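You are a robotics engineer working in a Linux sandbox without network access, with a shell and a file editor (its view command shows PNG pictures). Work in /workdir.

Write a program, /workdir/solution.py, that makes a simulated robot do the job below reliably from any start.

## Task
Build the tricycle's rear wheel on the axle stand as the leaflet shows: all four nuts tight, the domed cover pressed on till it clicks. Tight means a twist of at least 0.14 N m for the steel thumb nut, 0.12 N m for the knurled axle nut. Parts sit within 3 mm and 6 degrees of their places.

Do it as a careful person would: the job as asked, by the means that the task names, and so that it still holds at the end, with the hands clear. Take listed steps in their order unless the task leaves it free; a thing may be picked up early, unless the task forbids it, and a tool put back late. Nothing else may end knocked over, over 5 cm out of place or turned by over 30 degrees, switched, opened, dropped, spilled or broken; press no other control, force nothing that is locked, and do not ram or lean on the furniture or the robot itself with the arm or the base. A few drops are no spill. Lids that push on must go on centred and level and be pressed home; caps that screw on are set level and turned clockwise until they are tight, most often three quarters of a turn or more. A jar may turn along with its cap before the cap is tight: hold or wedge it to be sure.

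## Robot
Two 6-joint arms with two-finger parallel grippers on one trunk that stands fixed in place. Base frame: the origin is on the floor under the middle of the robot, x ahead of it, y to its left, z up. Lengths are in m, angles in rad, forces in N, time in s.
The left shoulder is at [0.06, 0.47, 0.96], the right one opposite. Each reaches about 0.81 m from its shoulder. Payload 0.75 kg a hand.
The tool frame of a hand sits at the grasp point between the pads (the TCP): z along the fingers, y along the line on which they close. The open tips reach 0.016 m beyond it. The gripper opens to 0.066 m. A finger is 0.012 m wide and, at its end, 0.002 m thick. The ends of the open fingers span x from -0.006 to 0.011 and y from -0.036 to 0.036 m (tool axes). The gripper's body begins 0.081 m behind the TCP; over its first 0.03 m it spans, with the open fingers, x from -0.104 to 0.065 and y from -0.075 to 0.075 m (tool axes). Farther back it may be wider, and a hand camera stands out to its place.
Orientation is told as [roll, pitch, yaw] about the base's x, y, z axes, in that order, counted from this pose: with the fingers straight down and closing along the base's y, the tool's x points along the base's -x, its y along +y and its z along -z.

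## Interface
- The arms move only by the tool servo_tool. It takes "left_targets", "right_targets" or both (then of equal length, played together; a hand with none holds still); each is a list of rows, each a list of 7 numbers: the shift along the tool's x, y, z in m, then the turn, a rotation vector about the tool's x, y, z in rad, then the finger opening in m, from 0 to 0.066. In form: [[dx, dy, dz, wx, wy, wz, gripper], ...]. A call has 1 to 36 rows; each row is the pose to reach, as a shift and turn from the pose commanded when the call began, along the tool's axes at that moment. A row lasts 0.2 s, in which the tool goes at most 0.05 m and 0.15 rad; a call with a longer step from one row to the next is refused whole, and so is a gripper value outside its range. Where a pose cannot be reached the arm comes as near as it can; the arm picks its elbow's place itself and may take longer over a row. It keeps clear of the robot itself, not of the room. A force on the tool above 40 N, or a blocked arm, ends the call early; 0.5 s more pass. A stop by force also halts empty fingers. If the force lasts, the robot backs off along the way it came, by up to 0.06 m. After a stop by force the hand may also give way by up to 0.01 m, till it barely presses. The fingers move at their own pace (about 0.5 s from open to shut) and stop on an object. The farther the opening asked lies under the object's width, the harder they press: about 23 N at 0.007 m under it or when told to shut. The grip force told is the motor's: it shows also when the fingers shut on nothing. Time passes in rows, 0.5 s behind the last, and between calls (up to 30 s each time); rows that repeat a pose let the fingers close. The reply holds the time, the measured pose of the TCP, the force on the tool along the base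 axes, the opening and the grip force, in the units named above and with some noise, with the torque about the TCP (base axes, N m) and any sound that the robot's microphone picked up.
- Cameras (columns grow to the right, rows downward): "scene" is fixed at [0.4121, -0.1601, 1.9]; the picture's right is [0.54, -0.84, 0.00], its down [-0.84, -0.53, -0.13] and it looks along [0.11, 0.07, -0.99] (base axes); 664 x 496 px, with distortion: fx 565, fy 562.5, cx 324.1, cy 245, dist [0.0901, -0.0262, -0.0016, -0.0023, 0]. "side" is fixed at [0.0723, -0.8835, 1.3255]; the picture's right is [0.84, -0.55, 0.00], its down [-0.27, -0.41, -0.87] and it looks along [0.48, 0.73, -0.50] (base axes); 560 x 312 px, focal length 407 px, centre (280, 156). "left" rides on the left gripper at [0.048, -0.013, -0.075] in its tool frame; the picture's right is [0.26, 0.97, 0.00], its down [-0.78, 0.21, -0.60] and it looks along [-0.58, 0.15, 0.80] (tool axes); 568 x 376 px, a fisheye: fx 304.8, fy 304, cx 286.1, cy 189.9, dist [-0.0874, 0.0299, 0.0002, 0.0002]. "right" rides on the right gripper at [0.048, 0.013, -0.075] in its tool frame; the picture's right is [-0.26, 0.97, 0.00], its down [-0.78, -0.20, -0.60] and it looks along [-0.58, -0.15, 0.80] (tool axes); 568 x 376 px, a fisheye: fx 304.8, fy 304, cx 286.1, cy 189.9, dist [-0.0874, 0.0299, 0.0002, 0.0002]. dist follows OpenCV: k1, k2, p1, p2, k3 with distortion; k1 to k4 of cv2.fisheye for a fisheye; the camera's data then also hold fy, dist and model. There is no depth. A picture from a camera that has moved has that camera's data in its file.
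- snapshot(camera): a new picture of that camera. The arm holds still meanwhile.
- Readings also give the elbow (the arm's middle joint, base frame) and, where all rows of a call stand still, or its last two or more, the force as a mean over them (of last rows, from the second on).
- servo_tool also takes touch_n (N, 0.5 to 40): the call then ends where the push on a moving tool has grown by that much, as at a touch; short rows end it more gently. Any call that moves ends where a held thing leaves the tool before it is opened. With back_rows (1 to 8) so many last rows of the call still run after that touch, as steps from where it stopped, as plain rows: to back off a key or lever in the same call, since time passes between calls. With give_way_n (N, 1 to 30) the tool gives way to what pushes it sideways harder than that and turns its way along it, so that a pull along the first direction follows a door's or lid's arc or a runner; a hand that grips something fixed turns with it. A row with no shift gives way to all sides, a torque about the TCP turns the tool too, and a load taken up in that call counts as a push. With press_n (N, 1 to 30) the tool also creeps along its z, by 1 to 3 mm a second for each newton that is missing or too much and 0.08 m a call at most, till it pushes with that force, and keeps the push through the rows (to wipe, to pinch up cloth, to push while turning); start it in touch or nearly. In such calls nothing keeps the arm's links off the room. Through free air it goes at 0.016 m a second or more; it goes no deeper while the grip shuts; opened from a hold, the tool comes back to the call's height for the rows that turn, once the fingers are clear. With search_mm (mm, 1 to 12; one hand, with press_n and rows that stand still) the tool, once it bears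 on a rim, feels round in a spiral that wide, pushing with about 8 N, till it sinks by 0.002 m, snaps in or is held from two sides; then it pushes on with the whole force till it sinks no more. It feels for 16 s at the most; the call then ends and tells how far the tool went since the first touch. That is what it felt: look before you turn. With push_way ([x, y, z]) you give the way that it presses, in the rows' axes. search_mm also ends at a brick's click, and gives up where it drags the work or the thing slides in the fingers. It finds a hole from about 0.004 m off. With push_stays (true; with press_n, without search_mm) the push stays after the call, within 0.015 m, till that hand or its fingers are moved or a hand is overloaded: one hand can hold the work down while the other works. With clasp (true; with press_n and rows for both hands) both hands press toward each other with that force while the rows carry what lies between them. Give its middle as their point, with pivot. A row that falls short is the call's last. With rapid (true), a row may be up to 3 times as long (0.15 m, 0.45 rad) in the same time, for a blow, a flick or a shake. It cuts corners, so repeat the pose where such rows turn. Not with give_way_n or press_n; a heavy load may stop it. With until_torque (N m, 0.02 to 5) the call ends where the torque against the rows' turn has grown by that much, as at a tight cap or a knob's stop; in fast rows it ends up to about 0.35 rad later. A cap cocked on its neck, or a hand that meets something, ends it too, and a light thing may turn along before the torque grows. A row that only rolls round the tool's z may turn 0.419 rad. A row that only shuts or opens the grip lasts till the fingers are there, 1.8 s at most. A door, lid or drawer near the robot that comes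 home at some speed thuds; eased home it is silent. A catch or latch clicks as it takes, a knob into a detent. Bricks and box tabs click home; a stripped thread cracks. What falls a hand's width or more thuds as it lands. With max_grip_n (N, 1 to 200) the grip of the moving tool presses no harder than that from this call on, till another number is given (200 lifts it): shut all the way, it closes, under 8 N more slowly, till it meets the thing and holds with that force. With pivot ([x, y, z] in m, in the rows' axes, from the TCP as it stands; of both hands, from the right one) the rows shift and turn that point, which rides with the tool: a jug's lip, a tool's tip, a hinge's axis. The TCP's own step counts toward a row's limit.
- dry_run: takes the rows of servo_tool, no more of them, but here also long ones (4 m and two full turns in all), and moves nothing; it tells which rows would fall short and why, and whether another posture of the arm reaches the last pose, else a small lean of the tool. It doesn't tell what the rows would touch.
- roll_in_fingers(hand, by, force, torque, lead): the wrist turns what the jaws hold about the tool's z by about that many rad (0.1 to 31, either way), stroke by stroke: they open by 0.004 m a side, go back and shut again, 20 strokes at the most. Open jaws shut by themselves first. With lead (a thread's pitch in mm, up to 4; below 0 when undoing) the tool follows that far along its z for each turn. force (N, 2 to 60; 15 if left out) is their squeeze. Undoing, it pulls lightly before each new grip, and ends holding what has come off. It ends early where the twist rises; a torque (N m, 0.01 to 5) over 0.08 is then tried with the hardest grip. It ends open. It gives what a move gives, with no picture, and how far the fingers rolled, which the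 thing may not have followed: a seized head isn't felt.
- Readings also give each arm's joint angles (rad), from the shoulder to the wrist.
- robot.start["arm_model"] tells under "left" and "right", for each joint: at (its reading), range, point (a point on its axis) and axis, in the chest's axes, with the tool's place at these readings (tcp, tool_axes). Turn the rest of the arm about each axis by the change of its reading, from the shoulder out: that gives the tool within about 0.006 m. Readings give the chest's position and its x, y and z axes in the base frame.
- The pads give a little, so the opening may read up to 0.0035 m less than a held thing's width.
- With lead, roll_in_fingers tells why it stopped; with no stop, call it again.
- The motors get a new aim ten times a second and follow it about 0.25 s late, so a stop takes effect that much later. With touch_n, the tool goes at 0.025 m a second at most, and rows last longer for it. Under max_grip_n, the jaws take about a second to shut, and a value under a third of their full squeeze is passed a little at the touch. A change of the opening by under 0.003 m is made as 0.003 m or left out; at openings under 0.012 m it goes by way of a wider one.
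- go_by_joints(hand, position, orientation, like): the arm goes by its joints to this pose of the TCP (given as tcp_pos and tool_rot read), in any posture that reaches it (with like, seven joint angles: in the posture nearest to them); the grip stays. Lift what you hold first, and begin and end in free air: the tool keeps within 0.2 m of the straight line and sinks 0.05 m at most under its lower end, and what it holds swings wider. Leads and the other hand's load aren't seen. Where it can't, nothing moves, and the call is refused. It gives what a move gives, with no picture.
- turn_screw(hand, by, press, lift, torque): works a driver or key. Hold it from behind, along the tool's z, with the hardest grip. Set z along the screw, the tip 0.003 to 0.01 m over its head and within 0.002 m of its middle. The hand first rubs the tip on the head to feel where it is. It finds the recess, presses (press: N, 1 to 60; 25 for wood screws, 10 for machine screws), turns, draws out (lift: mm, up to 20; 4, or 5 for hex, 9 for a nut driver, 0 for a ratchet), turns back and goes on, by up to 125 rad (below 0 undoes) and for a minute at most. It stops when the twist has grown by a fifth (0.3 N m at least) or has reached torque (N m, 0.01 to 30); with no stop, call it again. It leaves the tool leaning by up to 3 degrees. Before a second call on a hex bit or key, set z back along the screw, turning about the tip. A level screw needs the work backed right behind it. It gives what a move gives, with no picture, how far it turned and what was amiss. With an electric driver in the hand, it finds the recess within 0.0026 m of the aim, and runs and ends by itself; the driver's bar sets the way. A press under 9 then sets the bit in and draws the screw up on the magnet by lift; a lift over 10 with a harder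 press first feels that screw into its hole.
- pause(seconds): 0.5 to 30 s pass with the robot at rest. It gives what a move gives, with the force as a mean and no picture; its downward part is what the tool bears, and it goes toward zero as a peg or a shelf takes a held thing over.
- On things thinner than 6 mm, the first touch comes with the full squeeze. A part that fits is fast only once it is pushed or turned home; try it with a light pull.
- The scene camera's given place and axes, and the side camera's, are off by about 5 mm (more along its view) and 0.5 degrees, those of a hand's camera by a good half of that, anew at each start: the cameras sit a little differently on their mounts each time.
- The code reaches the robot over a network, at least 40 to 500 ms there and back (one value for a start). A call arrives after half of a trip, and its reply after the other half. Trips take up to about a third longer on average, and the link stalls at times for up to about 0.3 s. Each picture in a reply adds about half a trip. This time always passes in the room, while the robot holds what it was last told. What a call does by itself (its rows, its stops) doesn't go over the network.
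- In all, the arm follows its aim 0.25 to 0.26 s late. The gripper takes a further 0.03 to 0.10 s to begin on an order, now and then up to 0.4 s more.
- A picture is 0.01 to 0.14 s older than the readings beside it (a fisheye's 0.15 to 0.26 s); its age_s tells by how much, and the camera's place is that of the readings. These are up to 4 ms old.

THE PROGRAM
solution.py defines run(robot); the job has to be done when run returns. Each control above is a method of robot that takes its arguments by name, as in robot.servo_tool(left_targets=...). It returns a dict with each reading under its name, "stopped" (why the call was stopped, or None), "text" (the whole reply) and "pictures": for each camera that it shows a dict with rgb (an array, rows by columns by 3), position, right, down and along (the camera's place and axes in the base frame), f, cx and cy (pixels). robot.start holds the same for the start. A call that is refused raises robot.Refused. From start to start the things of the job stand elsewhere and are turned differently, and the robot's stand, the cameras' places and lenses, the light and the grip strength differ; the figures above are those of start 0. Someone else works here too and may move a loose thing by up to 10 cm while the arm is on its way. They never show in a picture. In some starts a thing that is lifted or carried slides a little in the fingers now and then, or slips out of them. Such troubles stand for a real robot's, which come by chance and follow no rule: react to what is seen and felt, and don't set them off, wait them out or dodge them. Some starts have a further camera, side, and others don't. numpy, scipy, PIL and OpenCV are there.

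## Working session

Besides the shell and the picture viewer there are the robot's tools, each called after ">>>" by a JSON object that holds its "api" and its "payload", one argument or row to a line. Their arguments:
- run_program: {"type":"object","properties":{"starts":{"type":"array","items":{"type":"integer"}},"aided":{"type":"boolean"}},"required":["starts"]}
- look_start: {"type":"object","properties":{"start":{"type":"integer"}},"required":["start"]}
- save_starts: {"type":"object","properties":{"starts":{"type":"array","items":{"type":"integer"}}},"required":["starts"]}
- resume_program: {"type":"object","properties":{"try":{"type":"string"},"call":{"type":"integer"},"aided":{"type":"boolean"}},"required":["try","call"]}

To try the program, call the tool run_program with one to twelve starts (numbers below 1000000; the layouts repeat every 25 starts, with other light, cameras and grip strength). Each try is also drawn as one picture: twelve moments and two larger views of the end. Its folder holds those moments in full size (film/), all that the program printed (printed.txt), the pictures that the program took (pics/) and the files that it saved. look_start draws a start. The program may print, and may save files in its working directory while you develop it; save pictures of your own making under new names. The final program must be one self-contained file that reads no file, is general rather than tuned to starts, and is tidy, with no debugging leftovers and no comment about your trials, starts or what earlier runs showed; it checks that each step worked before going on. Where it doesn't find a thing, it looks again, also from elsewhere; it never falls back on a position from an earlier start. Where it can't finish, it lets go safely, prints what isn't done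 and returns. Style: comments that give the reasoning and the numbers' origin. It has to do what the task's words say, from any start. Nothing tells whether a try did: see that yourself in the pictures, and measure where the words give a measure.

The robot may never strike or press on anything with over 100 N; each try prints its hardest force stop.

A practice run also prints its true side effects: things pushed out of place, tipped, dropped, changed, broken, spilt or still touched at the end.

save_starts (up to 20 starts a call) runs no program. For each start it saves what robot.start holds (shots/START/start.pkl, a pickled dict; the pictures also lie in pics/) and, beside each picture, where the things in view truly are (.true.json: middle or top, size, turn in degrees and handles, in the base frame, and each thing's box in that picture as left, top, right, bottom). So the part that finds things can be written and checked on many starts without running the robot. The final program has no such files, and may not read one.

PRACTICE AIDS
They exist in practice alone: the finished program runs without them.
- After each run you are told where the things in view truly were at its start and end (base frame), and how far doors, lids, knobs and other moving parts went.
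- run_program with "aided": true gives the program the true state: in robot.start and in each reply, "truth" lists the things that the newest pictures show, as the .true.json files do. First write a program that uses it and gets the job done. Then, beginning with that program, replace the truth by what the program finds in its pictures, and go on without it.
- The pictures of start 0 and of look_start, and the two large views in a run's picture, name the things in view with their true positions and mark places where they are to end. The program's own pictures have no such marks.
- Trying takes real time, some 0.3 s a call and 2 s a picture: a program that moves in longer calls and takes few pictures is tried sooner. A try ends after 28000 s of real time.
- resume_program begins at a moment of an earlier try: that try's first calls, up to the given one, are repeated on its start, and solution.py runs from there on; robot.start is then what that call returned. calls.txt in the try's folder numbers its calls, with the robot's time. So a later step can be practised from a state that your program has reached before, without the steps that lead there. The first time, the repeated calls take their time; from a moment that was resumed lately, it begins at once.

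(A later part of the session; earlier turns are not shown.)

```bash
cd /workdir; cat src/a_math.py; cat src/c_fit.py; cat src/b_shapes.py
```

```text
import cv2
import numpy as np
from scipy.spatial.transform import Rotation

MM = 1e-3
DEG = np.pi / 180
UP = np.array([0.0, 0.0, 1.0])
FINGERS_DOWN = np.diag([-1.0, 1.0, -1.0])   # tool axes at roll = pitch = yaw = 0


# ----------------------------------------------------------------- small maths

def norm(v):
    return float(np.linalg.norm(v))


def unit(v):
    return v / (np.linalg.norm(v, axis=-1, keepdims=True) + 1e-12)


def cross(a, b):
    return a[..., [1, 2, 0]] * b[..., [2, 0, 1]] - a[..., [2, 0, 1]] * b[..., [1, 2, 0]]


def skew(w):
    return np.array([[0, -w[2], w[1]], [w[2], 0, -w[0]], [-w[1], w[0], 0.0]])


def turn(w):
    """Rotation matrix of a rotation vector."""
    angle, K = norm(w), skew(w)
    if angle < 1e-9:
        return np.eye(3) + K
    return np.eye(3) + np.sin(angle) / angle * K + (1 - np.cos(angle)) / angle ** 2 * K @ K


def rotvec(R):
    return Rotation.from_matrix(R).as_rotvec()


def swing(a, b):
    """Smallest rotation that takes direction a to direction b."""
    axis = cross(a, b)
    if norm(axis) < 1e-9:
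        axis = 1e-9 * cross(a, np.array([0.6, 0.8, 0.0]))
    return turn(axis / norm(axis) * np.arctan2(norm(axis), a @ b))


def wrap(angle, period=2 * np.pi):
    return (angle + period / 2) % period - period / 2


def heading(azimuth):
    return np.array([np.cos(azimuth), np.sin(azimuth), 0.0])


def azimuth_of(v):
    return float(np.arctan2(v[1], v[0]))


def leaning(azimuth, lean):
    """Tool axes with the fingers leant from straight down towards `azimuth`; they close level."""
    return turn(UP * azimuth) @ turn(np.array([0, -lean, 0.0])) @ FINGERS_DOWN


# ------------------------------------------------------- pictures and edge fits

class View:
    """One picture with its lens and the present estimate of the camera's pose."""

    def __init__(self, picture, name):
        self.name = name
        self.rgb = np.asarray(picture["rgb"]).astype(np.float32)
        self.smooth = cv2.GaussianBlur(self.rgb, (0, 0), 0.6)
        self.height, self.width = self.rgb.shape[:2]
        self.focal = np.array([picture["f"], picture.get("fy", picture["f"])], float)
        self.centre = np.array([picture["cx"], picture["cy"]], float) - 0.5
        self.dist = np.array(picture.get("dist", np.zeros(5)), float)
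        self.fisheye = picture.get("model") == "fisheye"
        axes = np.array([picture["right"], picture["down"], picture["along"]], float).T
        self.R = Rotation.from_matrix(axes).as_matrix()
        self.p = np.array(picture["position"], float)
        self.hidden = np.zeros((self.height, self.width), bool)   # pixels that show the robot
        if self.fisheye:
            # The lens's image circle ends near the corners; beyond it all is black.
            v, u = np.mgrid[:self.height, :self.width]
            self.hidden = np.hypot(u - self.centre[0], v - self.centre[1]) > 0.98 * self.focal[0]
        self.prior = None

    def project(self, X):
        x, y, z = np.moveaxis((X - self.p) @ self.R, -1, 0)
        k = self.dist
        if self.fisheye:
            r = np.hypot(x, y) + 1e-12
            a = np.arctan2(r, z)
            s = a * a
            gain = a * (1 + s * (k[0] + s * (k[1] + s * (k[2] + s * k[3])))) / r
            return np.stack([x * gain, y * gain], -1) * self.focal + self.centre
        z = np.maximum(z, 1e-3)
        x, y = x / z, y / z
        s = np.minimum(x * x + y * y, 1.5)
        gain = 1 + s * (k[0] + s * (k[1] + s * k[4]))
        return np.stack([x * gain + 2 * k[2] * x * y + k[3] * (s + 2 * x * x),
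                         y * gain + k[2] * (s + 2 * y * y) + 2 * k[3] * x * y], -1) * self.focal + self.centre

    def rays(self, uv):
        """Unit directions, in the world, of the pixels uv."""
        K = np.array([[self.focal[0], 0, self.centre[0]], [0, self.focal[1], self.centre[1]], [0, 0, 1]])
        undistort = cv2.fisheye.undistortPoints if self.fisheye else cv2.undistortPoints
        xy = undistort(np.asarray(uv, float).reshape(-1, 1, 2), K, self.dist).reshape(-1, 2)
        return unit(np.c_[xy, np.ones(len(xy))]) @ self.R.T

    def on_plane(self, uv, z):
        d = self.rays(uv)
        return self.p + d * ((z - self.p[2]) / d[:, 2])[:, None]

    def shows(self, uv, border=3):
        u, v = np.rint(uv[..., 0]).astype(int), np.rint(uv[..., 1]).astype(int)
        inside = (u >= border) & (u < self.width - border) & (v >= border) & (v < self.height - border)
        return inside & ~self.hidden[np.clip(v, 0, self.height - 1), np.clip(u, 0, self.width - 1)]

    def sample(self, uv, image=None):
        image = self.smooth if image is None else image
        flat = uv.reshape(-1, 2).astype(np.float32)
        grid = np.resize(flat, (-(-len(flat) // 1024), 1024, 2))
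        out = cv2.remap(image, grid, None, cv2.INTER_LINEAR, borderMode=cv2.BORDER_REPLICATE)
        return out.reshape((-1,) + image.shape[2:])[:len(flat)].reshape(uv.shape[:-1] + image.shape[2:])


class Shape:
    """A part's form in its own frame (mm in, m stored): solids that hide, and edges that show.

    tubes: (x, y, inner radius, outer radius, bottom, top); boxes: (low corner, high corner);
    rings: (x, y, radius, height), round edges; walls: (x, y, radius, bottom, top), cylinders whose
    two outlines show; lines: (from, to), straight edges; bends: (radius of the fillet's middle,
    its height, fillet radius, +1 above or -1 below), rounded outer shoulders.
    """

    def __init__(self, tubes=(), boxes=(), rings=(), walls=(), lines=(), bends=()):
        self.tubes = np.array(tubes, float).reshape(-1, 6) * MM
        self.boxes = np.array(boxes, float).reshape(-1, 2, 3) * MM
        self.rings = np.array(rings, float).reshape(-1, 4) * MM
        self.walls = np.array(walls, float).reshape(-1, 5) * MM
        self.lines = np.array(lines, float).reshape(-1, 2, 3) * MM
        self.bends = np.array(bends, float).reshape(-1, 4) * MM

    def outline(self, eye, step):
        """Edge points seen from `eye`, `step` radians apart: places, tangents, the edge's number."""
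        points, tangents = [], []

        def straight(a, b):
            n = int(np.clip(norm(b - a) / (step * norm((a + b) / 2 - eye)), 2, 120))
            points.append(a + np.outer((np.arange(n) + 0.5) / n, b - a))
            tangents.append(np.tile(unit(b - a), (n, 1)))

        def spokes(centre, r):
            n = int(np.clip(2 * np.pi * r / (step * norm(centre - eye)), 10, 200))
            a = np.arange(n) * 2 * np.pi / n
            return np.c_[np.cos(a), np.sin(a), 0 * a]

        for x, y, r, z in self.rings:
            out = spokes(np.array([x, y, z]), r)
            points.append((x, y, z) + r * out)
            tangents.append(cross(UP, out))
        for x, y, r, z0, z1 in self.walls:
            to_eye = eye[:2] - (x, y)
            half = np.arccos(min(r / (norm(to_eye) + 1e-9), 1.0))
            for side in (1, -1):
                foot = np.array([x, y, 0]) + r * heading(azimuth_of(to_eye) + side * half)
                straight(*(foot + UP * z for z in (z0, z1)[::side]))
        for a, b in self.lines:
            straight(a, b)
        for r, z, fillet, side in self.bends:
            out = spokes(UP * z, r + fillet)
            sight = eye - (r * out + UP * z)
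            facing = unit(np.outer((sight * out).sum(1), -UP) + sight[:, 2:] * out) * np.sign(sight[:, 2:])
            keep = facing[:, 2] * side >= 0     # where the fillet's surface turns away from the eye
            points.append((r * out + UP * z + fillet * facing)[keep])
            tangents.append(cross(facing, unit(sight))[keep])
        number = np.concatenate([np.full(len(p), i) for i, p in enumerate(points)])
        return np.vstack(points), np.vstack(tangents), number

    def blocks(self, X, eye, slack=0.15 * MM):
        """Which sight lines from the points X to `eye` pass through a solid."""
        d = eye - X
        d[np.abs(d) < 1e-9] = 1e-9
        hit = np.zeros(len(X), bool)
        if len(self.tubes):
            x, y, inner, outer, z0, z1 = (c[:, None] for c in self.tubes.T)
            ox, oy = X[:, 0] - x, X[:, 1] - y
            a, b, c = d[:, 0] ** 2 + d[:, 1] ** 2, ox * d[:, 0] + oy * d[:, 1], ox * ox + oy * oy
            root = np.sqrt(np.maximum(b * b - a * (c - (outer - slack) ** 2), 0))
            ta, tb = (z0 + slack - X[:, 2]) / d[:, 2], (z1 - slack - X[:, 2]) / d[:, 2]
            t0 = np.maximum(np.maximum(np.minimum(ta, tb), (-b - root) / a), 0)
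            t1 = np.minimum(np.minimum(np.maximum(ta, tb), (-b + root) / a), 1)
            widest = np.maximum(a * t0 * t0 + 2 * b * t0 + c, a * t1 * t1 + 2 * b * t1 + c)
            hit |= ((t1 > t0) & (widest > (inner + slack) ** 2)).any(0)
        for low, high in self.boxes:
            ta, tb = (low + slack - X) / d, (high - slack - X) / d
            hit |= np.minimum(np.maximum(ta, tb).min(1), 1) > np.maximum(np.minimum(ta, tb).max(1), 0)
        return hit


class Body:
    """A shape at a pose. `prior` (set by `expect`) frees it in a fit."""

    def __init__(self, kind, p, R=None):
        self.kind, self.shape = kind, SHAPES[kind]
        self.p = np.array(p, float)
        self.R = np.eye(3) if R is None else np.array(R)
        self.prior = None

    def copy(self):
        return Body(self.kind, self.p, self.R)

    @property
    def axis(self):
        return self.R[:, 2]

    @property
    def tilt(self):
        return float(np.arccos(np.clip(self.R[2, 2], -1, 1)))


def expect(thing, shift, tilt, spin=None, axes=np.eye(3)):
    """Free a body or view in the next fit, with these deviations about its present pose."""
    sigma = np.r_[np.broadcast_to(shift, 3), tilt, tilt, tilt if spin is None else spin]
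    frame = np.kron(np.eye(2), axes)
    thing.prior = (thing.p.copy(), thing.R.copy(), frame @ np.diag(sigma ** -2.0) @ frame.T)
    return thing


def visible_edges(view, body, others=(), spacing=3.0):
    """The body's edge points that the view shows: own-frame places, pixels, pixel normals, numbers."""
    local, tangent, number = body.shape.outline((view.p - body.p) @ body.R, spacing / view.focal[0])
    X = body.p + local @ body.R.T
    uv = view.project(X)
    keep = np.flatnonzero(view.shows(uv) & ((X - view.p) @ view.R[:, 2] > 0.01))
    for other in [body] + [o for o in others if o is not body]:
        keep = keep[~other.shape.blocks((X[keep] - other.p) @ other.R, (view.p - other.p) @ other.R)]
    along = unit(view.project(X[keep] + 1e-4 * tangent[keep] @ body.R.T) - uv[keep])
    return local[keep], uv[keep], along[:, ::-1] * (1, -1), number[keep]


def find_edges(view, uv, normal, reach):
    """Along each normal, the offset (px) of the best colour edge within `reach`, and its strength."""
    s = np.arange(-reach - 1.5, reach + 1.51, 0.5)
    line = uv[:, None] + s[None, :, None] * normal[:, None]
    along = (normal[:, ::-1] * (1, -1))[:, None]
    colour = sum(view.sample(line + k * along) for k in (-1.2, 0, 1.2)) / 3
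    step = np.linalg.norm(colour[:, 4:] - colour[:, :-4], axis=2) / 2
    # Dark parts have weak edges in absolute terms, so steps count relative to the brightness.
    step /= np.sqrt(colour[:, 2:-2].mean(2) / 100 + 0.25)
    s, middle = s[3:-3], step[:, 1:-1]
    peak = (middle >= step[:, :-2]) & (middle > step[:, 2:]) & view.shows(line[:, 3:-3], 1)
    merit = np.where(peak, middle / (middle + EDGE_STEP), 0) * np.exp(-0.5 * (s / (0.8 * reach)) ** 2)
    i, row = merit.argmax(1), np.arange(len(uv))
    a, b, c = step[row, i], step[row, i + 1], step[row, i + 2]
    offset = s[i] + 0.25 * np.clip((a - c) / np.minimum(a - 2 * b + c, -1e-6), -1, 1)
    return offset, np.where(merit[row, i] > 0, b * b / (b * b + EDGE_STEP ** 2), 0)


EDGE_STEP = 7.0     # colour change per pixel that counts as half an edge; grain gives about 2
EDGE_SIGMA = 0.8    # px; neighbours err together, so more than the scatter of about 0.3 px


def fit(views, bodies, reaches=(5, 3, 2, 1.5), hiders=()):
    """Move the freed views and bodies until the bodies' edges lie on those of the pictures.

    Each body gets `match` (share of its visible outline that lies on an edge) and `seen` (how
    many points that is of); each freed thing gets `cov`, its 6 x 6 covariance (shift, turn).
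    """
    free = [t for t in list(views) + list(bodies) if t.prior is not None]
    slot = {id(t): slice(6 * i, 6 * i + 6) for i, t in enumerate(free)}
    for reach in reaches:
        groups = []
        for view in views:
            for body in bodies:
                local, uv, normal, _ = visible_edges(view, body, list(bodies) + list(hiders))
                if len(uv):
                    offset, strength = find_edges(view, uv, normal, reach)
                    groups.append((view, body, local, uv + normal * offset[:, None], normal, strength))
        for _ in range(3):
            H, g = np.zeros((6 * len(free),) * 2), np.zeros(6 * len(free))
            for t in free:
                p, R, information = t.prior
                H[slot[id(t)], slot[id(t)]] = information
                g[slot[id(t)]] = information @ np.r_[p - t.p, rotvec(R @ t.R.T)]
            for t in list(views) + list(bodies):
                t.match = t.seen = 0
            for view, body, local, target, normal, strength in groups:
                X = body.p + local @ body.R.T
                uv = view.project(X + 1e-5 * np.vstack([np.zeros(3), np.eye(3)])[:, None])
                miss = ((target - uv[0]) * normal).sum(1)
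                grad = ((uv[1:] - uv[0]) * normal).sum(2).T / 1e-5
                J = np.zeros((len(X), len(g)))
                for t, sign in ((body, 1), (view, -1)):
                    if t.prior is not None:
                        J[:, slot[id(t)]] = sign * np.c_[grad, cross(X - t.p, grad)]
                    t.match += float((strength / (1 + (miss / 0.9) ** 4)).sum())
                    t.seen += len(X)
                weight = strength / (1 + (miss / (0.3 * reach)) ** 2) ** 2 / EDGE_SIGMA ** 2
                H += J.T @ (J * weight[:, None])
                g += J.T @ (weight * miss)
            if not free:
                break
            change = np.linalg.solve(H, g)
            for t in free:
                t.p = t.p + change[slot[id(t)]][:3]
                t.R = turn(change[slot[id(t)]][3:]) @ t.R
    for t in list(views) + list(bodies):
        t.match /= max(t.seen, 1)
    covariance = np.linalg.inv(H)
    for t in free:
        t.cov = covariance[slot[id(t)], slot[id(t)]]


def edge_map(view, blur):
    """Per pixel, how much of an edge is there and which way it runs (as a doubled angle)."""
    gx, gy = (cv2.Sobel(view.smooth, cv2.CV_32F, *order, scale=1 / 8) for order in ((1, 0), (0, 1)))
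    xx, yy, xy = (gx * gx).sum(2), (gy * gy).sum(2), (gx * gy).sum(2)
    total = xx + yy + EDGE_STEP ** 2 * (view.smooth.mean(2) / 100 + 0.25)
    field = np.dstack([xx - yy, 2 * xy]) / total[..., None]
    field[view.hidden] = 0
    return cv2.GaussianBlur(field, (0, 0), blur)


def edge_agreement(view, field, uv, normal):
    """For each of many guesses (first axis of uv): how well the edges there run as the model's."""
    doubled = np.stack([normal[..., 0] ** 2 - normal[..., 1] ** 2, 2 * normal[..., 0] * normal[..., 1]], -1)
    return ((view.sample(uv, field) * doubled).sum(-1) * view.shows(uv, 1)).mean(-1)

def box_lines(x, y, z0, z1):
    c=[(x,y),(-x,y),(-x,-y),(x,-y)]
    L=[]
    for i in range(4):
        a,b=c[i],c[(i+1)%4]
        L.append(((*a,z1),(*b,z1)))
    return L
def plain(ri,ro,h):
    return Shape(tubes=[(0,0,ri,ro,0,h)],rings=[(0,0,ro,0),(0,0,ro,h),(0,0,ri,h),(0,0,ri,0)],walls=[(0,0,ro,0,h)])
SHAPES={
 'stand':Shape(boxes=[((-50,-65,0),(50,65,10))],tubes=[(0,0,0,13,10,18),(0,0,0,5,18,80),(0,0,0,4,80,93)],
    lines=box_lines(50,65,0,10),rings=[(0,0,13,18),(0,0,4,93)],walls=[(0,0,5,18,80),(0,0,4,80,93)]),
 'board':Shape(lines=box_lines(160,390,0,0)),
 'tyre':Shape(tubes=[(0,0,65,85,0,22)],rings=[(0,0,65,22)]),
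 'studded':Shape(tubes=[(0,0,0,72,0,14),(0,0,0,12,0,32)],rings=[(0,0,72,3)]),
 'drilled':Shape(tubes=[(0,0,0,72,0,16)],rings=[(0,0,72,16)]),
}
```

```bash
cd /workdir; cat dev/kin0.py dev/lib.py dev/shapes_p.py dev/ba.py
```

```text
import numpy as np, time, pickle
from scipy.spatial.transform import Rotation as Rot
R0=np.diag([-1.,1,-1])
J6=[0,1,3,4,5,6]
def rot_of(rpy): return Rot.from_euler('xyz',rpy).as_matrix()@R0
def rpy_of(R): return Rot.from_matrix(R@R0).as_euler('xyz')
def expm(w):
    t=np.linalg.norm(w)
    K=np.array([[0,-w[2],w[1]],[w[2],0,-w[0]],[-w[1],w[0],0]])
    if t<1e-9: return np.eye(3)+K
    return np.eye(3)+np.sin(t)/t*K+(1-np.cos(t))/t**2*K@K
def logm(R): return Rot.from_matrix(R).as_rotvec()
def leanR(az,lean,roll=0): return expm([0,0,az])@expm([0,-lean,0])@R0@expm([0,0,roll])
class Kin:
    def __init__(s,start,side):
        m=start['arm_model'][side]
        s.q0=np.array(m['at'])[J6]; s.rng=np.array(m['range'])[J6]
        o=np.array([0,0,0.96])
        s.pt=np.array(m['point'])[J6]+o; ax=np.array(m['axis'])[J6]; s.ax=ax/np.linalg.norm(ax,axis=1)[:,None]
        s.tcp=np.array(m['tcp'])+o; s.Rt=Rot.from_matrix(np.array(m['tool_axes']).T).as_matrix()
    def fk(s,q,full=False):
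        R=np.eye(3); t=np.zeros(3); P=[];A=[]
        for i in range(6):
            P.append(R@s.pt[i]+t); A.append(R@s.ax[i])
            E=expm(s.ax[i]*(q[i]-s.q0[i])); t=t+R@(s.pt[i]-E@s.pt[i]); R=R@E
        p=R@s.tcp+t; R=R@s.Rt
        if full:
            P=np.array(P);A=np.array(A)
            return p,R,np.vstack([np.cross(A,p-P).T,A.T]),P,A
        return p,R
    def ik(s,p,R,q,it=40):
        q=np.array(q,float)
        for _ in range(it):
            pp,RR,J,_,_=s.fk(q,True)
            e=np.r_[p-pp,logm(R@RR.T)]
            if np.abs(e).max()<1e-6: break
            d=np.linalg.solve(J.T@J+1e-6*np.eye(6),J.T@e)
            q+=d*min(1,0.3/np.abs(d).max())
            q[2]=max(q[2],0.22)
        return q,np.abs(e).max()
class Log:
    def __init__(s,robot): s.r=robot; s.log=[]; s.start=robot.start; s.Refused=robot.Refused; s.note=None
    def __getattr__(s,n):
        def f(**kw):
            rep=getattr(s.r,n)(**kw); s.log.append(dict(call=n,kw=kw,rep=rep,note=s.note)); return rep
        return f
    def save(s): pickle.dump(dict(start=s.start,log=s.log),open('log.pkl','wb'))
class Arm:
    def __init__(s,robot,side):
        s.r=robot; s.side=side; s.k=Kin(robot.start,side); s.upd(robot.start); s.cp=s.p.copy(); s.cR=s.R.copy(); s.g=0.066; s.cq=s.q.copy()
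    def upd(s,rep):
        s.rep=rep; s.p=np.array(rep[s.side+'_tcp_pos']); s.R=rot_of(rep[s.side+'_tool_rot'])
        s.q=s.k.ik(s.p,s.R,np.array(rep[s.side+'_joint angles'])[J6])[0]
    def rows(s,poses,**kw):
        rows=[[float(x) for x in list(s.cR.T@(p-s.cp))+list(logm(s.cR.T@R))+[s.g]] for p,R in poses]
        q=s.cq
        for p,R in poses: q,e=s.k.ik(p,R,q)
        s.r.note=dict(side=s.side,cq=q,q_before=s.q.copy(),tag=getattr(s,'tag',None))
        rep=s.r.servo_tool(**{s.side+'_targets':rows},**kw)
        s.upd(rep); s.cp,s.cR=poses[-1]; s.cq=q
        if rep['stopped']: print('STOPPED',rep['stopped'])
        return rep
    def move(s,p,R,g=None,step=0.03,hold=2,**kw):
        if g is not None: s.g=g
        p=np.array(p,float)
        q,e=s.k.ik(p,R,s.cq)
        if e>1e-4 or q[2]<0.4: print('unreachable',p); return None
        d=p-s.cp; w=logm(s.cR.T@R)
        n=int(max(1,np.ceil(np.linalg.norm(d)/step),np.ceil(np.linalg.norm(w)/0.12)))
        poses=[(s.cp+d*k/n,s.cR@expm(w*k/n)) for k in range(1,n+1)]
        return s.rows(poses+[poses[-1]]*hold,**kw)
    def joints(s,q,hold=1,n=1):
        return s.rows([s.k.fk(s.cq+(q-s.cq)*(i+1)/n) for i in range(n)]+[s.k.fk(q)]*hold)
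    def snap(s,cam=None):
        s.r.note=dict(side=s.side,cq=s.cq,q=s.q.copy(),tag=getattr(s,'tag',None),width=s.rep[s.side+'_gripper_width'])
        return s.r.snapshot(camera=cam or s.side)
import sys,glob,json,pickle,os
sys.path.insert(0,'/workdir/dev')
from plot import *
def load_src(names):
    g={}
    exec(compile('\n'.join(open('/workdir/src/'+n+'.py').read() for n in names),'src','exec'),g)
    return g
def load_pic(f):
    d=json.load(open(f[:-4]+'.json')); d['rgb']=cv2.imread(f)[...,::-1].copy(); return d
def pics(run,cam=None):
    fs=sorted(glob.glob(run+'/pics/*_%s.png'%(cam or '*')),key=lambda f:int(os.path.basename(f).split('_')[0]))
    return fs
def overlay(G,view,bodies,scale=2,crop=None,hiders=(),gain=1.0,flip=False):
    im=np.clip(view.rgb[...,::-1]*gain,0,255).astype(np.uint8)
    x0,y0,x1,y1=[int(c) for c in crop] if crop is not None else (0,0,view.width,view.height)
    x0=max(x0,0);y0=max(y0,0)
    im=cv2.resize(im[y0:y1,x0:x1],None,fx=scale,fy=scale,interpolation=cv2.INTER_CUBIC)
    for i,b in enumerate(bodies):
        l,uv,n,num=G['visible_edges'](view,b,list(bodies)+list(hiders))
        for u in uv:
            c=((u-(x0,y0)+0.5)*scale-0.5)
            cv2.circle(im,(int(c[0]*16),int(c[1]*16)),14 if scale>=2 else 8,[(255,255,0),(255,0,255),(0,255,0),(0,255,255)][i%4],-1,cv2.LINE_AA,4)
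    return im[::-1,::-1].copy() if flip else im
P0=dict(
 bx=160,by=390,bz=0,bh=9,
 px=50,py=65,ph=12,pf=1.0,boss_r=12,boss_h=18,ax_r=5,ax_h=80,tip_r=3.9,tip_rt=3.4,tip_h=93,
 c_ro=10.5,c_ri=5.6,c_h=12,
 k_ro=11,k_ri=4.1,k_h=12,
 w_ro=19,w_ri=5.3,w_h=5,
 b_ro=12.5,b_rn=7,b_ri=5.2,b_hn=10,b_h=18,
 t_ro=10,t_rt=9,t_rn=7,t_ri=2.5,t_hn=8,t_h=20,t_b=2,
 v_ro=19,v_h1=15,v_r2=14,v_z2=18,v_f=3,
 y_ri=65.5,y_h=22,y_ro=84.5,y_f=8,
 s_ro=72,s_hf=2,s_rs=65,s_hs=14,s_hr=10,s_hh=32,s_hi=7.5,s_R=45,s_sr=2.5,s_sh=29,
 d_ro=72,d_h=16,d_ri=62,d_hf=4,d_hr=15,d_hh=16,d_hi=10.5,d_R=45,d_r=3,d_rs=65,d_hl=13.5,
 f_x1=7.5,f_z1=16.2,f_x2=-2,f_z2=15.9,f_y=0,f_x3=-21,f_y3=7.7,f_x4=18.9,f_y4=5.4,f_y5=26,f_x5=18.9,f_y1=1.0,
)
def make(Shape,P):
    g=type('o',(),P); import numpy as np
    def rect(x,y,z):
        c=[(x,y),(-x,y),(-x,-y),(x,-y)]
        return [((*c[i],z),(*c[(i+1)%4],z)) for i in range(4)]
    def plain(ri,ro,h):
        return Shape(tubes=[(0,0,ri,ro,0,h)],rings=[(0,0,ro,0),(0,0,ro,h),(0,0,ri,h),(0,0,ri,0)],walls=[(0,0,ro,0,h)])
    st=lambda R:[(R*np.cos(a),R*np.sin(a)) for a in np.radians([0,120,240])]
    S={}
    S['board']=Shape(boxes=[((-g.bx,-g.by,-g.bh),(g.bx,g.by,g.bz))],lines=rect(g.bx,g.by,g.bz))
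    S['stand']=Shape(boxes=[((-g.px,-g.py,0),(g.px,g.py,g.ph))],tubes=[(0,0,0,g.boss_r,10,g.boss_h),(0,0,0,g.ax_r,18,g.ax_h),(0,0,0,g.tip_rt,80,g.tip_h)],
      lines=rect(g.px,g.py,g.ph),rings=[(0,0,g.boss_r,g.boss_h),(0,0,g.tip_rt,g.tip_h)],walls=[(0,0,g.ax_r,20,g.ax_h-1),(0,0,g.tip_r,g.ax_h+2,g.tip_h-2)])
    S['collar']=plain(g.c_ri,g.c_ro,g.c_h); S['axle nut']=plain(g.k_ri,g.k_ro,g.k_h); S['washer']=plain(g.w_ri,g.w_ro,g.w_h)
    S['bush']=Shape(tubes=[(0,0,g.b_ri,g.b_ro,g.b_hn,g.b_h),(0,0,g.b_ri,g.b_rn,0,g.b_hn)],rings=[(0,0,g.b_ro,g.b_h),(0,0,g.b_ro,g.b_hn),(0,0,g.b_ri,g.b_h),(0,0,g.b_rn,0),(0,0,g.b_ri,0)],walls=[(0,0,g.b_ro,g.b_hn,g.b_h),(0,0,g.b_rn,0,g.b_hn)])
    S['thumb nut']=Shape(tubes=[(0,0,g.t_ri,g.t_ro,g.t_hn+g.t_b,g.t_h-2),(0,0,g.t_ri,g.t_rt,g.t_hn,g.t_h),(0,0,g.t_ri,g.t_rn,0,g.t_hn)],rings=[(0,0,g.t_rt,g.t_h),(0,0,g.t_ri,g.t_h),(0,0,g.t_rt,g.t_hn),(0,0,g.t_rn,0),(0,0,g.t_ri,0)],walls=[(0,0,g.t_ro,g.t_hn+g.t_b,g.t_h-2),(0,0,g.t_rn,0,g.t_hn)])
    S['cover']=Shape(tubes=[(0,0,0,g.v_ro,0,g.v_h1),(0,0,0,g.v_r2,g.v_h1,g.v_z2)],rings=[(0,0,g.v_ro,0),(0,0,g.v_ro,g.v_h1)],walls=[(0,0,g.v_ro,0,g.v_h1)],bends=[(g.v_r2,g.v_z2,g.v_f,1)])
    S['tyre']=Shape(tubes=[(0,0,g.y_ri,g.y_ro-g.y_f,0,g.y_h),(0,0,g.y_ri,g.y_ro-1,g.y_f*.6,g.y_h-g.y_f*.6)],rings=[(0,0,g.y_ri,g.y_h),(0,0,g.y_ri,0)],bends=[(g.y_ro-g.y_f,g.y_h-g.y_f,g.y_f,1),(g.y_ro-g.y_f,g.y_f,g.y_f,-1)])
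    S['studded disc']=Shape(tubes=[(0,0,0,g.s_ro,0,g.s_hf),(0,0,0,g.s_rs,g.s_hf,g.s_hs),(0,0,g.s_hi,g.s_hr,g.s_hs,g.s_hh)]+[(x,y,0,g.s_sr,g.s_hs,g.s_sh) for x,y in st(g.s_R)],
      rings=[(0,0,g.s_ro,g.s_hf),(0,0,g.s_rs,g.s_hs),(0,0,g.s_hr,g.s_hh),(0,0,g.s_hi,g.s_hh)]+[(x,y,g.s_sr*0.8,g.s_sh) for x,y in st(g.s_R)],walls=[(0,0,g.s_hr,g.s_hs+1,g.s_hh)]+[(x,y,g.s_sr,g.s_hs+1,g.s_sh-1) for x,y in st(g.s_R)])
    S['drilled disc']=Shape(tubes=[(0,0,g.d_ri,g.d_ro,g.d_hl,g.d_h),(0,0,g.d_ri,g.d_rs,0,g.d_hl),(0,0,g.d_hi,g.d_rs,0,g.d_hf),(0,0,g.d_hi,g.d_hr,0,g.d_hh)],
      rings=[(0,0,g.d_ro,g.d_h),(0,0,g.d_ri,g.d_h),(0,0,g.d_hr,g.d_hh),(0,0,g.d_hi,g.d_hh),(0,0,g.d_rs,0)]+[(x,y,g.d_r,g.d_hf) for x,y in st(g.d_R)])
    for n,s in (('finger+',1),('finger-',-1)):
        t1=(g.f_x1,s*g.f_y,g.f_z1); t2=(g.f_x2,s*g.f_y,g.f_z2)
        S[n]=Shape(lines=[(t1,t2),(t2,(g.f_x3,s*g.f_y3,-56)),((g.f_x1,s*g.f_y1,g.f_z1),(0.25*g.f_x1+0.75*g.f_x5,s*(0.25*g.f_y1+0.75*g.f_y5),0.25*g.f_z1-0.75*38.6))])
    return S
from lib import *
from kin0 import rot_of
import shapes_p
G=load_src(['a_math','c_fit']); G['SHAPES']=shapes_p.make(G['Shape'],shapes_p.P0); globals().update(G)
np.set_printoptions(precision=2,suppress=True,linewidth=200)
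NAME={'black axle collar':'collar','studded wheel disc':'studded disc','solid tyre':'tyre','drilled wheel disc':'drilled disc','nylon wheel bush':'bush','thick axle washer':'washer','steel thumb nut':'thumb nut','knurled axle nut':'axle nut','domed axle cover':'cover'}
def hull_mask(v,p,R,w,grow=5):
    m=np.zeros(v.hidden.shape,np.uint8)
    for s in (1,-1):
        for V in ([(7.5,0,16.2),(-2,0,16),(7.5,2,16.2),(-2,2,16),(19,5.4,-38.6),(19,26,-38.6),(-16,5.4,-38.6),(-16,22,-38.6)],
                  [(x,y,z) for x,z in ((19,-38.6),(26,-46),(26,-54),(19,-60),(19,-80),(-24,-80),(-21,-56),(-16,-38.6)) for y in (5.4+(-38.6-z)*0.105,29)]):
            V=np.array(V)*MM; V[:,1]=s*(V[:,1]+w/2)
            t=np.linspace(0,1,7)[:,None,None,None]; A=(V[:,None]*t+V[None]*(1-t)).reshape(-1,3)
            cv2.fillConvexPoly(m,cv2.convexHull(np.clip(v.project(p+A@R.T),-2000,2000).astype(np.int32)),1)
    return cv2.dilate(m,np.ones((2*grow+1,)*2))>0
def bundle(groups,P,free,reaches,psig=2.0,verbose=True):
    """groups: list of (views,bodies); shape parameters `free` are shared."""
    P=dict(P); Pi=dict(P)
    for reach in reaches:
        S=shapes_p.make(Shape,P); SHAPES.update(S)
        dS={k:shapes_p.make(Shape,{**P,k:P[k]+1e-5}) for k in free}
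        dep={kind:[k for k in free if any((getattr(dS[k][kind],a)!=getattr(S[kind],a)).any() for a in ('rings','walls','lines','bends'))] for kind in S}
        n=len(free); Hs=np.eye(n)/psig**2; gs=np.array([Pi[k]-P[k] for k in free])/psig**2; back=[]; stat={}
        for views,bodies in groups:
            fr=[t for t in views+bodies if t.prior is not None]; slot={id(t):np.arange(6*i,6*i+6) for i,t in enumerate(fr)}; m=6*len(fr)
            H=np.zeros((m+n,m+n)); g=np.zeros(m+n)
            for t in fr:
                p,R,inf=t.prior; i=slot[id(t)]; H[np.ix_(i,i)]=inf; g[i]=inf@np.r_[p-t.p,rotvec(R@t.R.T)]
            for b in bodies: b.shape=S[b.kind]
            for v in views:
                bs=getattr(v,'bodies',bodies); v.match=v.seen=0
                for b in bs:
                    local,uv,normal,num=visible_edges(v,b,bs)
                    if len(uv)<4: continue
                    off,st=find_edges(v,uv,normal,reach)
                    X=b.p+local@b.R.T
                    u=v.project(X+1e-5*np.vstack([np.zeros(3),np.eye(3)])[:,None]); grad=((u[1:]-u[0])*normal).sum(2).T/1e-5
                    cols=[];J=[]
                    for t,sg in ((b,1),(v,-1)):
                        if t.prior is not None: cols+=list(slot[id(t)]); J.append(sg*np.c_[grad,cross(X-t.p,grad)])
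                    eye=(v.p-b.p)@b.R; al=b.shape.outline(eye,3/v.focal[0])[0]
                    idx=np.array([np.abs(al-l).sum(1).argmin() for l in local]) if dep[b.kind] else None
                    for k in dep[b.kind]:
                        a2=dS[k][b.kind].outline(eye,3/v.focal[0])[0]
                        if len(a2)!=len(al): continue
                        cols.append(m+free.index(k)); J.append((((a2-al)[idx]/1e-5)@b.R.T*grad).sum(1)[:,None])
                    v.match+=(st/(1+(off/0.9)**4)).sum(); v.seen+=len(st)
                    for e in np.unique(num): stat.setdefault((b.kind,e),[]).append(np.c_[off,st][num==e])
                    if not cols: continue
                    J=np.hstack(J); w=st/(1+(off/(0.45*reach))**2)**2/0.8**2
                    H[np.ix_(cols,cols)]+=J.T@(J*w[:,None]); g[cols]+=J.T@(w*off)
                v.match/=max(v.seen,1)
            Hi=np.linalg.inv(H[:m,:m]); Hs+=H[m:,m:]-H[m:,:m]@Hi@H[:m,m:]; gs+=g[m:]-H[m:,:m]@Hi@g[:m]
            back.append((fr,Hi,g[:m],H[:m,m:]))
        d=np.linalg.solve(Hs,gs) if n else np.zeros(0)
        for k,x in zip(free,d): P[k]+=x
        for fr,Hi,g,Hx in back:
            c=Hi@(g-Hx@d)
            for i,t in enumerate(fr): t.p=t.p+c[6*i:6*i+3]; t.R=turn(c[6*i+3:6*i+6])@t.R; t.cov=Hi[6*i:6*i+6,6*i:6*i+6]
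        if verbose: print('reach',reach,'match %.3f'%np.mean([v.match for vs,_ in groups for v in vs]),'max dP %.2f'%(np.abs(d).max() if n else 0))
    S=shapes_p.make(Shape,P); SHAPES.update(S)
    for _,bodies in groups:
        for b in bodies: b.shape=S[b.kind]
    sd=np.sqrt(np.diag(np.linalg.inv(Hs))) if n else []
    if verbose: print('  '.join('%s=%.2f(%.2f)'%(k,P[k],s) for k,s in zip(free,sd)))
    return P,stat
```

```bash
cd /workdir; cat tmp/cal1.py; echo ------; cat tmp/f2.py; echo -----; cat dev/x3.py; echo ----; cat dev/x2.py; cat tmp/lay.py; cat tmp/mont.py; cat dev/plot.py
```

```text
import sys; sys.path.insert(0,'dev')
from lib import *
G=load_src(['a_math','c_fit','b_shapes']); globals().update(G)
np.set_printoptions(precision=2,suppress=True,linewidth=200)
res={}
for run in sys.argv[1:]:
    D=pickle.load(open(run+'/log.pkl','rb'))
    tr={t['name']:t for t in D['start']['truth']}
    w=tr['thick axle washer']['centre']; S=np.array([w[0]+0.15,w[1]-0.23,0.749])
    hid=[Body(k,list(tr[n]['centre'][:2])+[0.749]) for k,n in (('tyre','solid tyre'),('studded','studded wheel disc'),('drilled','drilled wheel disc'))]
    ims=[];out=[]
    for side in ('right','left'):
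        E=[e for e in D['log'] if e['call']=='snapshot' and e['note']['side']==side]
        dark=np.max([e['rep']['pictures'][side]['rgb'].max(2) for e in E],0)
        dark=np.percentile([e['rep']['pictures'][side]['rgb'].max(2) for e in E],85,axis=0)<85
        mask=cv2.dilate(dark.astype(np.uint8),np.ones((7,7)))>0
        for e in E:
            v=View(e['rep']['pictures'][side],side); v.hidden|=mask
            p0,R0=v.p.copy(),v.R.copy()
            st=Body('stand',S); bd=Body('board',S-[0.04,0,0])
            B=[st,bd]+hid
            pts=[visible_edges(v,b,B,6) for b in B[:3]]
            X=np.vstack([b.p+p[0]@b.R.T for b,p in zip(B,pts)]); N=np.vstack([p[2] for p in pts])
            F=edge_map(v,2.5)
            g=np.arange(-7,7.1,0.7)*DEG
            W=[np.array([a,b,c]) for a in g for b in g for c in np.arange(-6,6.1,2)*DEG]
            uv=np.array([v.project(v.p+(X-v.p)@(R0@turn(w).T@R0.T).T) for w in W])
            sc=edge_agreement(v,F,uv,N)
            best=None
            for i in np.argsort(-sc)[[0,3,10]]:
                v.p=p0.copy(); v.R=R0@turn(W[i]); expect(v,0.015,0.1)
                fit([v],B[:3],(10,8,5,3,2,1.5),hid)
                if best is None or v.match>best[0]: best=(v.match,v.p,v.R,v.cov)
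            _,v.p,v.R,v.cov=best
            print(side,'match %.2f'%best[0],'dp',(v.p-p0)*1e3,'dR',rotvec(v.R@R0.T)/DEG,'sd',np.sqrt(np.diag(v.cov))*[1e3,1e3,1e3,57,57,57]) if len(out)%4==0 else None
            out.append(dict(side=side,p0=p0,R0=R0,p=v.p,R=v.R,cov=v.cov,match=best[0],q=e['note']['q'],cq=e['note']['cq']))
            ims.append(overlay(G,v,B[:3],1,hiders=hid))
    pickle.dump(out,open(run+'/cal.pkl','wb'))
    cv2.imwrite('tmp/p.png',grid(ims[::4],3))
------
import sys; sys.path.insert(0,'dev')
from ba import *
groups=[]; P=dict(shapes_p.P0)
def mk(pic,side,p,R,w):
    v=View(pic,side); v.p=(v.p-p)@R; v.R=R.T@v.R; v.given=(v.p.copy(),v.R.copy())
    v.bodies=[Body('finger+',[0,w/2,0]),Body('finger-',[0,-w/2,0])]
    expect(v,0.003,0.3*DEG); return v
V=[]
for run in ('runs/006_start1','runs/006_start10','runs/006_start13'):
    D=pickle.load(open(run+'/log.pkl','rb')); last=None
    for e in D['log']:
        if e['call']!='snapshot': last=e['rep']; continue
        side=e['note']['side']
        if e['note']['tag']=='fingers' and e['note']['width']>0.01:
            V.append(mk(e['rep']['pictures'][side],side,np.array(last[side+'_tcp_pos']),rot_of(last[side+'_tool_rot']),e['note']['width']))
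n=len(V)
for s in range(25):
    st=pickle.load(open(f'shots/{s}/start.pkl','rb'))
    for side in ('left','right'): V.append(mk(st['pictures'][side],side,np.array(st[side+'_tcp_pos']),rot_of(st[side+'_tool_rot']),0.066))
for v in V:
    v.p=v.p+[-0.0015,0,-0.0026]
    fit([v],v.bodies,(14,10,8,5,3,2))
groups=[([v],v.bodies) for v in V]
P,stat=bundle(groups,P,[k for k in P if k.startswith('f_')],(3,2,2,1.5,1.5,1.5))
for i,v in enumerate(V[:34]): print(i,v.name,'m %.2f'%v.match,'p',v.p*1e3,'given',v.given[0]*1e3,'dR',rotvec(v.R@v.given[1].T)/DEG)
for side in('left','right'):
    a=np.array([v.p for v in V[n:] if v.name==side])*1e3; b=np.array([v.given[0] for v in V[n:] if v.name==side])*1e3
    print(side,a.mean(0),a.std(0),b.mean(0),b.std(0),(a-b).std(0),np.min([v.match for v in V if v.name==side]))
ims=[]
for v in (V[0],V[2],V[5],V[n+9]):
    m=hull_mask(v,np.zeros(3),np.eye(3),2*v.bodies[0].p[1],0); im=overlay(G,v,v.bodies,1.5,gain=1.5)
    c,_=cv2.findContours(cv2.resize(m.astype(np.uint8),None,fx=1.5,fy=1.5),0,1); cv2.drawContours(im,c,-1,(0,0,255),1); ims.append(im)
cv2.imwrite('tmp/p.png',grid(ims,2))
-----
def run(robot):
    robot=Log(robot)
    try: go(robot)
    finally: robot.save()
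def go(robot):
    T=robot.start['truth']
    tr={t['name']:np.array(t['centre']) for t in T}
    w=tr['thick axle washer']; S=np.array([w[0]+0.15,w[1]-0.23,0.749])
    A={'left':Arm(robot,'left'),'right':Arm(robot,'right')}; L,R=A['left'],A['right']
    L.move([0.33,0.35,1.0],R0); R.move([0.33,-0.35,1.0],R0)
    for side,sy in (('left',0.47),('right',-0.47)):
        a=A[side]
        for t in sorted(T,key=lambda t:-t['centre'][1]*sy):
            c=np.array(t['centre'])
            if t['name'] in('wheel board',) or (c[1]>0.0)!=(side=='left'): continue
            az0=np.arctan2(c[1]-sy,c[0]-0.06); D=np.hypot(c[1]-sy,c[0]-0.06)
            big=t['size'][0]>0.1
            for daz,lean,back,up in ((0,0.1,0.0,0.035),(0.5,0.35,0.0,0.03),(-0.4,0.45,0.0,0.03))+(((0,0.3,0.05,0.03),) if big else ()):
                az=az0+daz
                p=np.array([c[0],c[1],t['foot_top_z'][1]+up])-(back+(0.02 if big else 0))*np.array([np.cos(az),np.sin(az),0])
                for l2 in (lean,lean+0.15,lean+0.3):
                    q,e=a.k.ik(p,leanR(az,l2),a.cq)
                    if e<1e-4 and q[2]>0.45: break
                else: continue
                if q[4]<0.25: continue
                a.tag=t['name']
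                a.move(a.cp+[0,0,max(0,0.88-a.cp[2])],a.cR,hold=0) if np.linalg.norm(p-a.cp)>0.08 else None
                a.move(np.r_[p[:2],max(a.cp[2],p[2])],leanR(az,l2),hold=0,step=0.045) if np.linalg.norm(p-a.cp)>0.08 else None
                if a.move(p,leanR(az,l2)) is not None: a.snap()
        a.move(a.cp+[0,0,0.12],a.cR,hold=0)
        a.move([0.33,0.35*np.sign(sy),1.0],R0)
    # fingers against the wall
    for side,sy in (('left',0.47),('right',-0.47)):
        a=A[side]; a.tag='fingers'
        a.move([0.55,sy*0.6,1.1],leanR(0,0.9))
        for g in (0.066,0.04,0.022,0.0):
            a.move(a.cp,a.cR,g=g,hold=4); a.snap()
        a.move(a.cp,a.cR,g=0.04,hold=4)
    # left looks at the right hand
    R.move([0.45,-0.15,1.0],leanR(0.3,0.3))
    L.tag='hand'
    L.move([0.42,0.07,0.98],leanR(-1.3,0.9),g=0.066)
    for az in (0,0.8,1.5,-0.8,-1.5):
        R.move([0.45,-0.15,1.0],leanR(az,0.0)); L.snap()
----
def run(robot):
    robot=Log(robot)
    try: go(robot)
    finally: robot.save()
def go(robot):
    tr={t['name']:np.array(t['centre']) for t in robot.start['truth']}
    w=tr['thick axle washer']; S=np.array([w[0]+0.15,w[1]-0.23,0.749])
    print('stand',S)
    L=Arm(robot,'left'); R=Arm(robot,'right')
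    rng=np.random.default_rng(0)
    L.move([0.33,0.35,1.0],R0)
    az0=np.arctan2(S[1]+0.47,S[0]-0.06)
    R.tag='cal'
    R.move(S+[-0.1,-0.06,0.2],leanR(az0,0.4))
    k=0
    while k<24:
        az=az0+rng.uniform(-0.75,0.75); lean=rng.uniform(0.1,0.8); back=rng.uniform(0.02,0.10)
        p=S+[0,0,rng.uniform(0.125,0.17)]-back*np.array([np.cos(az),np.sin(az),0])
        if R.move(p,leanR(az,lean)) is None: continue
        R.snap(); k+=1
    # friction steps
    R.move(S+[-0.02,-0.02,0.14],leanR(az0,0.65))
    for j in range(6):
        R.tag='step%d'%j
        st=[0.003,0.003,0.006,0.012,0.012,0.012][j]
        for sg in [1]*4+[-1]*8+[1]*4:
            q=R.cq.copy(); q[j]+=sg*st; R.joints(q,hold=0)
    R.tag='pause'
    for i in range(3): R.upd(robot.pause(seconds=3))
    R.move([0.35,-0.35,1.0],R0)
    az0=np.arctan2(S[1]-0.47,S[0]-0.06); L.tag='cal'
    L.move([0.4,0.15,0.98],leanR(az0,0.4))
    k=0
    while k<12:
        az=az0+rng.uniform(-0.6,0.6); lean=rng.uniform(0.1,0.8); back=rng.uniform(0.08,0.25)
        p=S+[0,0,rng.uniform(0.12,0.2)]-back*np.array([np.cos(az),np.sin(az),0])
        if L.move(p,leanR(az,lean)) is None: continue
        L.snap(); k+=1
import json,glob,pickle,numpy as np
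short={'black axle collar':'collar','studded wheel disc':'stud','solid tyre':'tyre','drilled wheel disc':'drill','nylon wheel bush':'bush','thick axle washer':'wash','steel thumb nut':'tn','knurled axle nut':'kn','domed axle cover':'cover'}
for s in range(25):
    st=pickle.load(open(f'shots/{s}/start.pkl','rb'))
    d={}
    for f in glob.glob(f'shots/{s}/pics/*.true.json'):
        for t in json.load(open(f))['things']:
            d[(t['name'],tuple(t['centre']))]=t
    print(s,'cams',list(st['pictures']),'scene',st['pictures']['scene']['position'],'f',st['pictures']['scene']['f'],'L',st['left_tcp_pos'],'R',st['right_tcp_pos'])
    print('   ','; '.join(f"{short.get(k[0],k[0])} {k[1][0]:.3f},{k[1][1]:.3f},{t['foot_top_z'][0]:.3f}"+(f" T{t['tilt']}" if t.get('tilt') else '') for k,t in sorted(d.items())))
import cv2, numpy as np, sys
def mont(files, cols, out, scale=1.0):
    ims=[cv2.imread(f) for f in files]
    ims=[cv2.resize(i,None,fx=scale,fy=scale,interpolation=cv2.INTER_AREA if scale<1 else cv2.INTER_CUBIC) for i in ims]
    h=max(i.shape[0] for i in ims); w=max(i.shape[1] for i in ims)
    rows=(len(ims)+cols-1)//cols
    M=np.zeros((rows*h,cols*w,3),np.uint8)
    for k,i in enumerate(ims):
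        r,c=divmod(k,cols); M[r*h:r*h+i.shape[0],c*w:c*w+i.shape[1]]=i
        cv2.putText(M,'/'.join(files[k].split('/')[-3:])[-28:],(c*w+3,r*h+14),cv2.FONT_HERSHEY_SIMPLEX,0.45,(0,255,255),1)
    cv2.imwrite(out,M)
if __name__=='__main__':
    mont(sys.argv[4:],int(sys.argv[2]),sys.argv[1],float(sys.argv[3]))
import cv2, numpy as np
COL=[(200,0,0),(0,140,0),(0,0,220),(180,0,180),(0,150,200),(120,120,0),(0,0,0)]
def panel(series,w=600,h=200,title='',x=None,dots=False):
    im=np.full((h,w,3),255,np.uint8)
    ys=np.concatenate([np.asarray(s,float).ravel() for s in series]); ys=ys[np.isfinite(ys)]; lo,hi=ys.min(),ys.max(); hi=hi+1e-9
    xs=[np.arange(len(s)) if x is None else np.asarray(x[i] if isinstance(x,list) else x) for i,s in enumerate(series)]
    xl,xh=min(a.min() for a in xs),max(a.max() for a in xs)+1e-9
    Y=lambda v:int(h-15-(v-lo)/(hi-lo)*(h-35)); X=lambda v:int(50+(v-xl)/(xh-xl)*(w-60))
    for v in np.linspace(lo,hi,5):
        cv2.line(im,(50,Y(v)),(w,Y(v)),(225,225,225)); cv2.putText(im,'%.3g'%v,(0,Y(v)+4),0,0.35,(0,0,0))
    for v in np.linspace(xl,xh,6): cv2.putText(im,'%.3g'%v,(X(v)-12,h-2),0,0.35,(0,0,0))
    for i,s in enumerate(series):
        pts=[(X(a),Y(b)) for a,b in zip(xs[i],s) if np.isfinite(b)]
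        if not dots: cv2.polylines(im,[np.array(pts)],False,COL[i%7],1,cv2.LINE_AA)
        for p in pts: cv2.circle(im,p,2 if dots else 1,COL[i%7],-1)
    cv2.putText(im,title,(55,12),0,0.45,(0,0,0)); return im
def grid(ims,cols):
    h=max(i.shape[0] for i in ims); w=max(i.shape[1] for i in ims)
    M=np.zeros(((len(ims)+cols-1)//cols*h,cols*w,3),np.uint8)
    for k,i in enumerate(ims):
        r,c=divmod(k,cols); M[r*h:r*h+i.shape[0],c*w:c*w+i.shape[1]]=i
    return M
```

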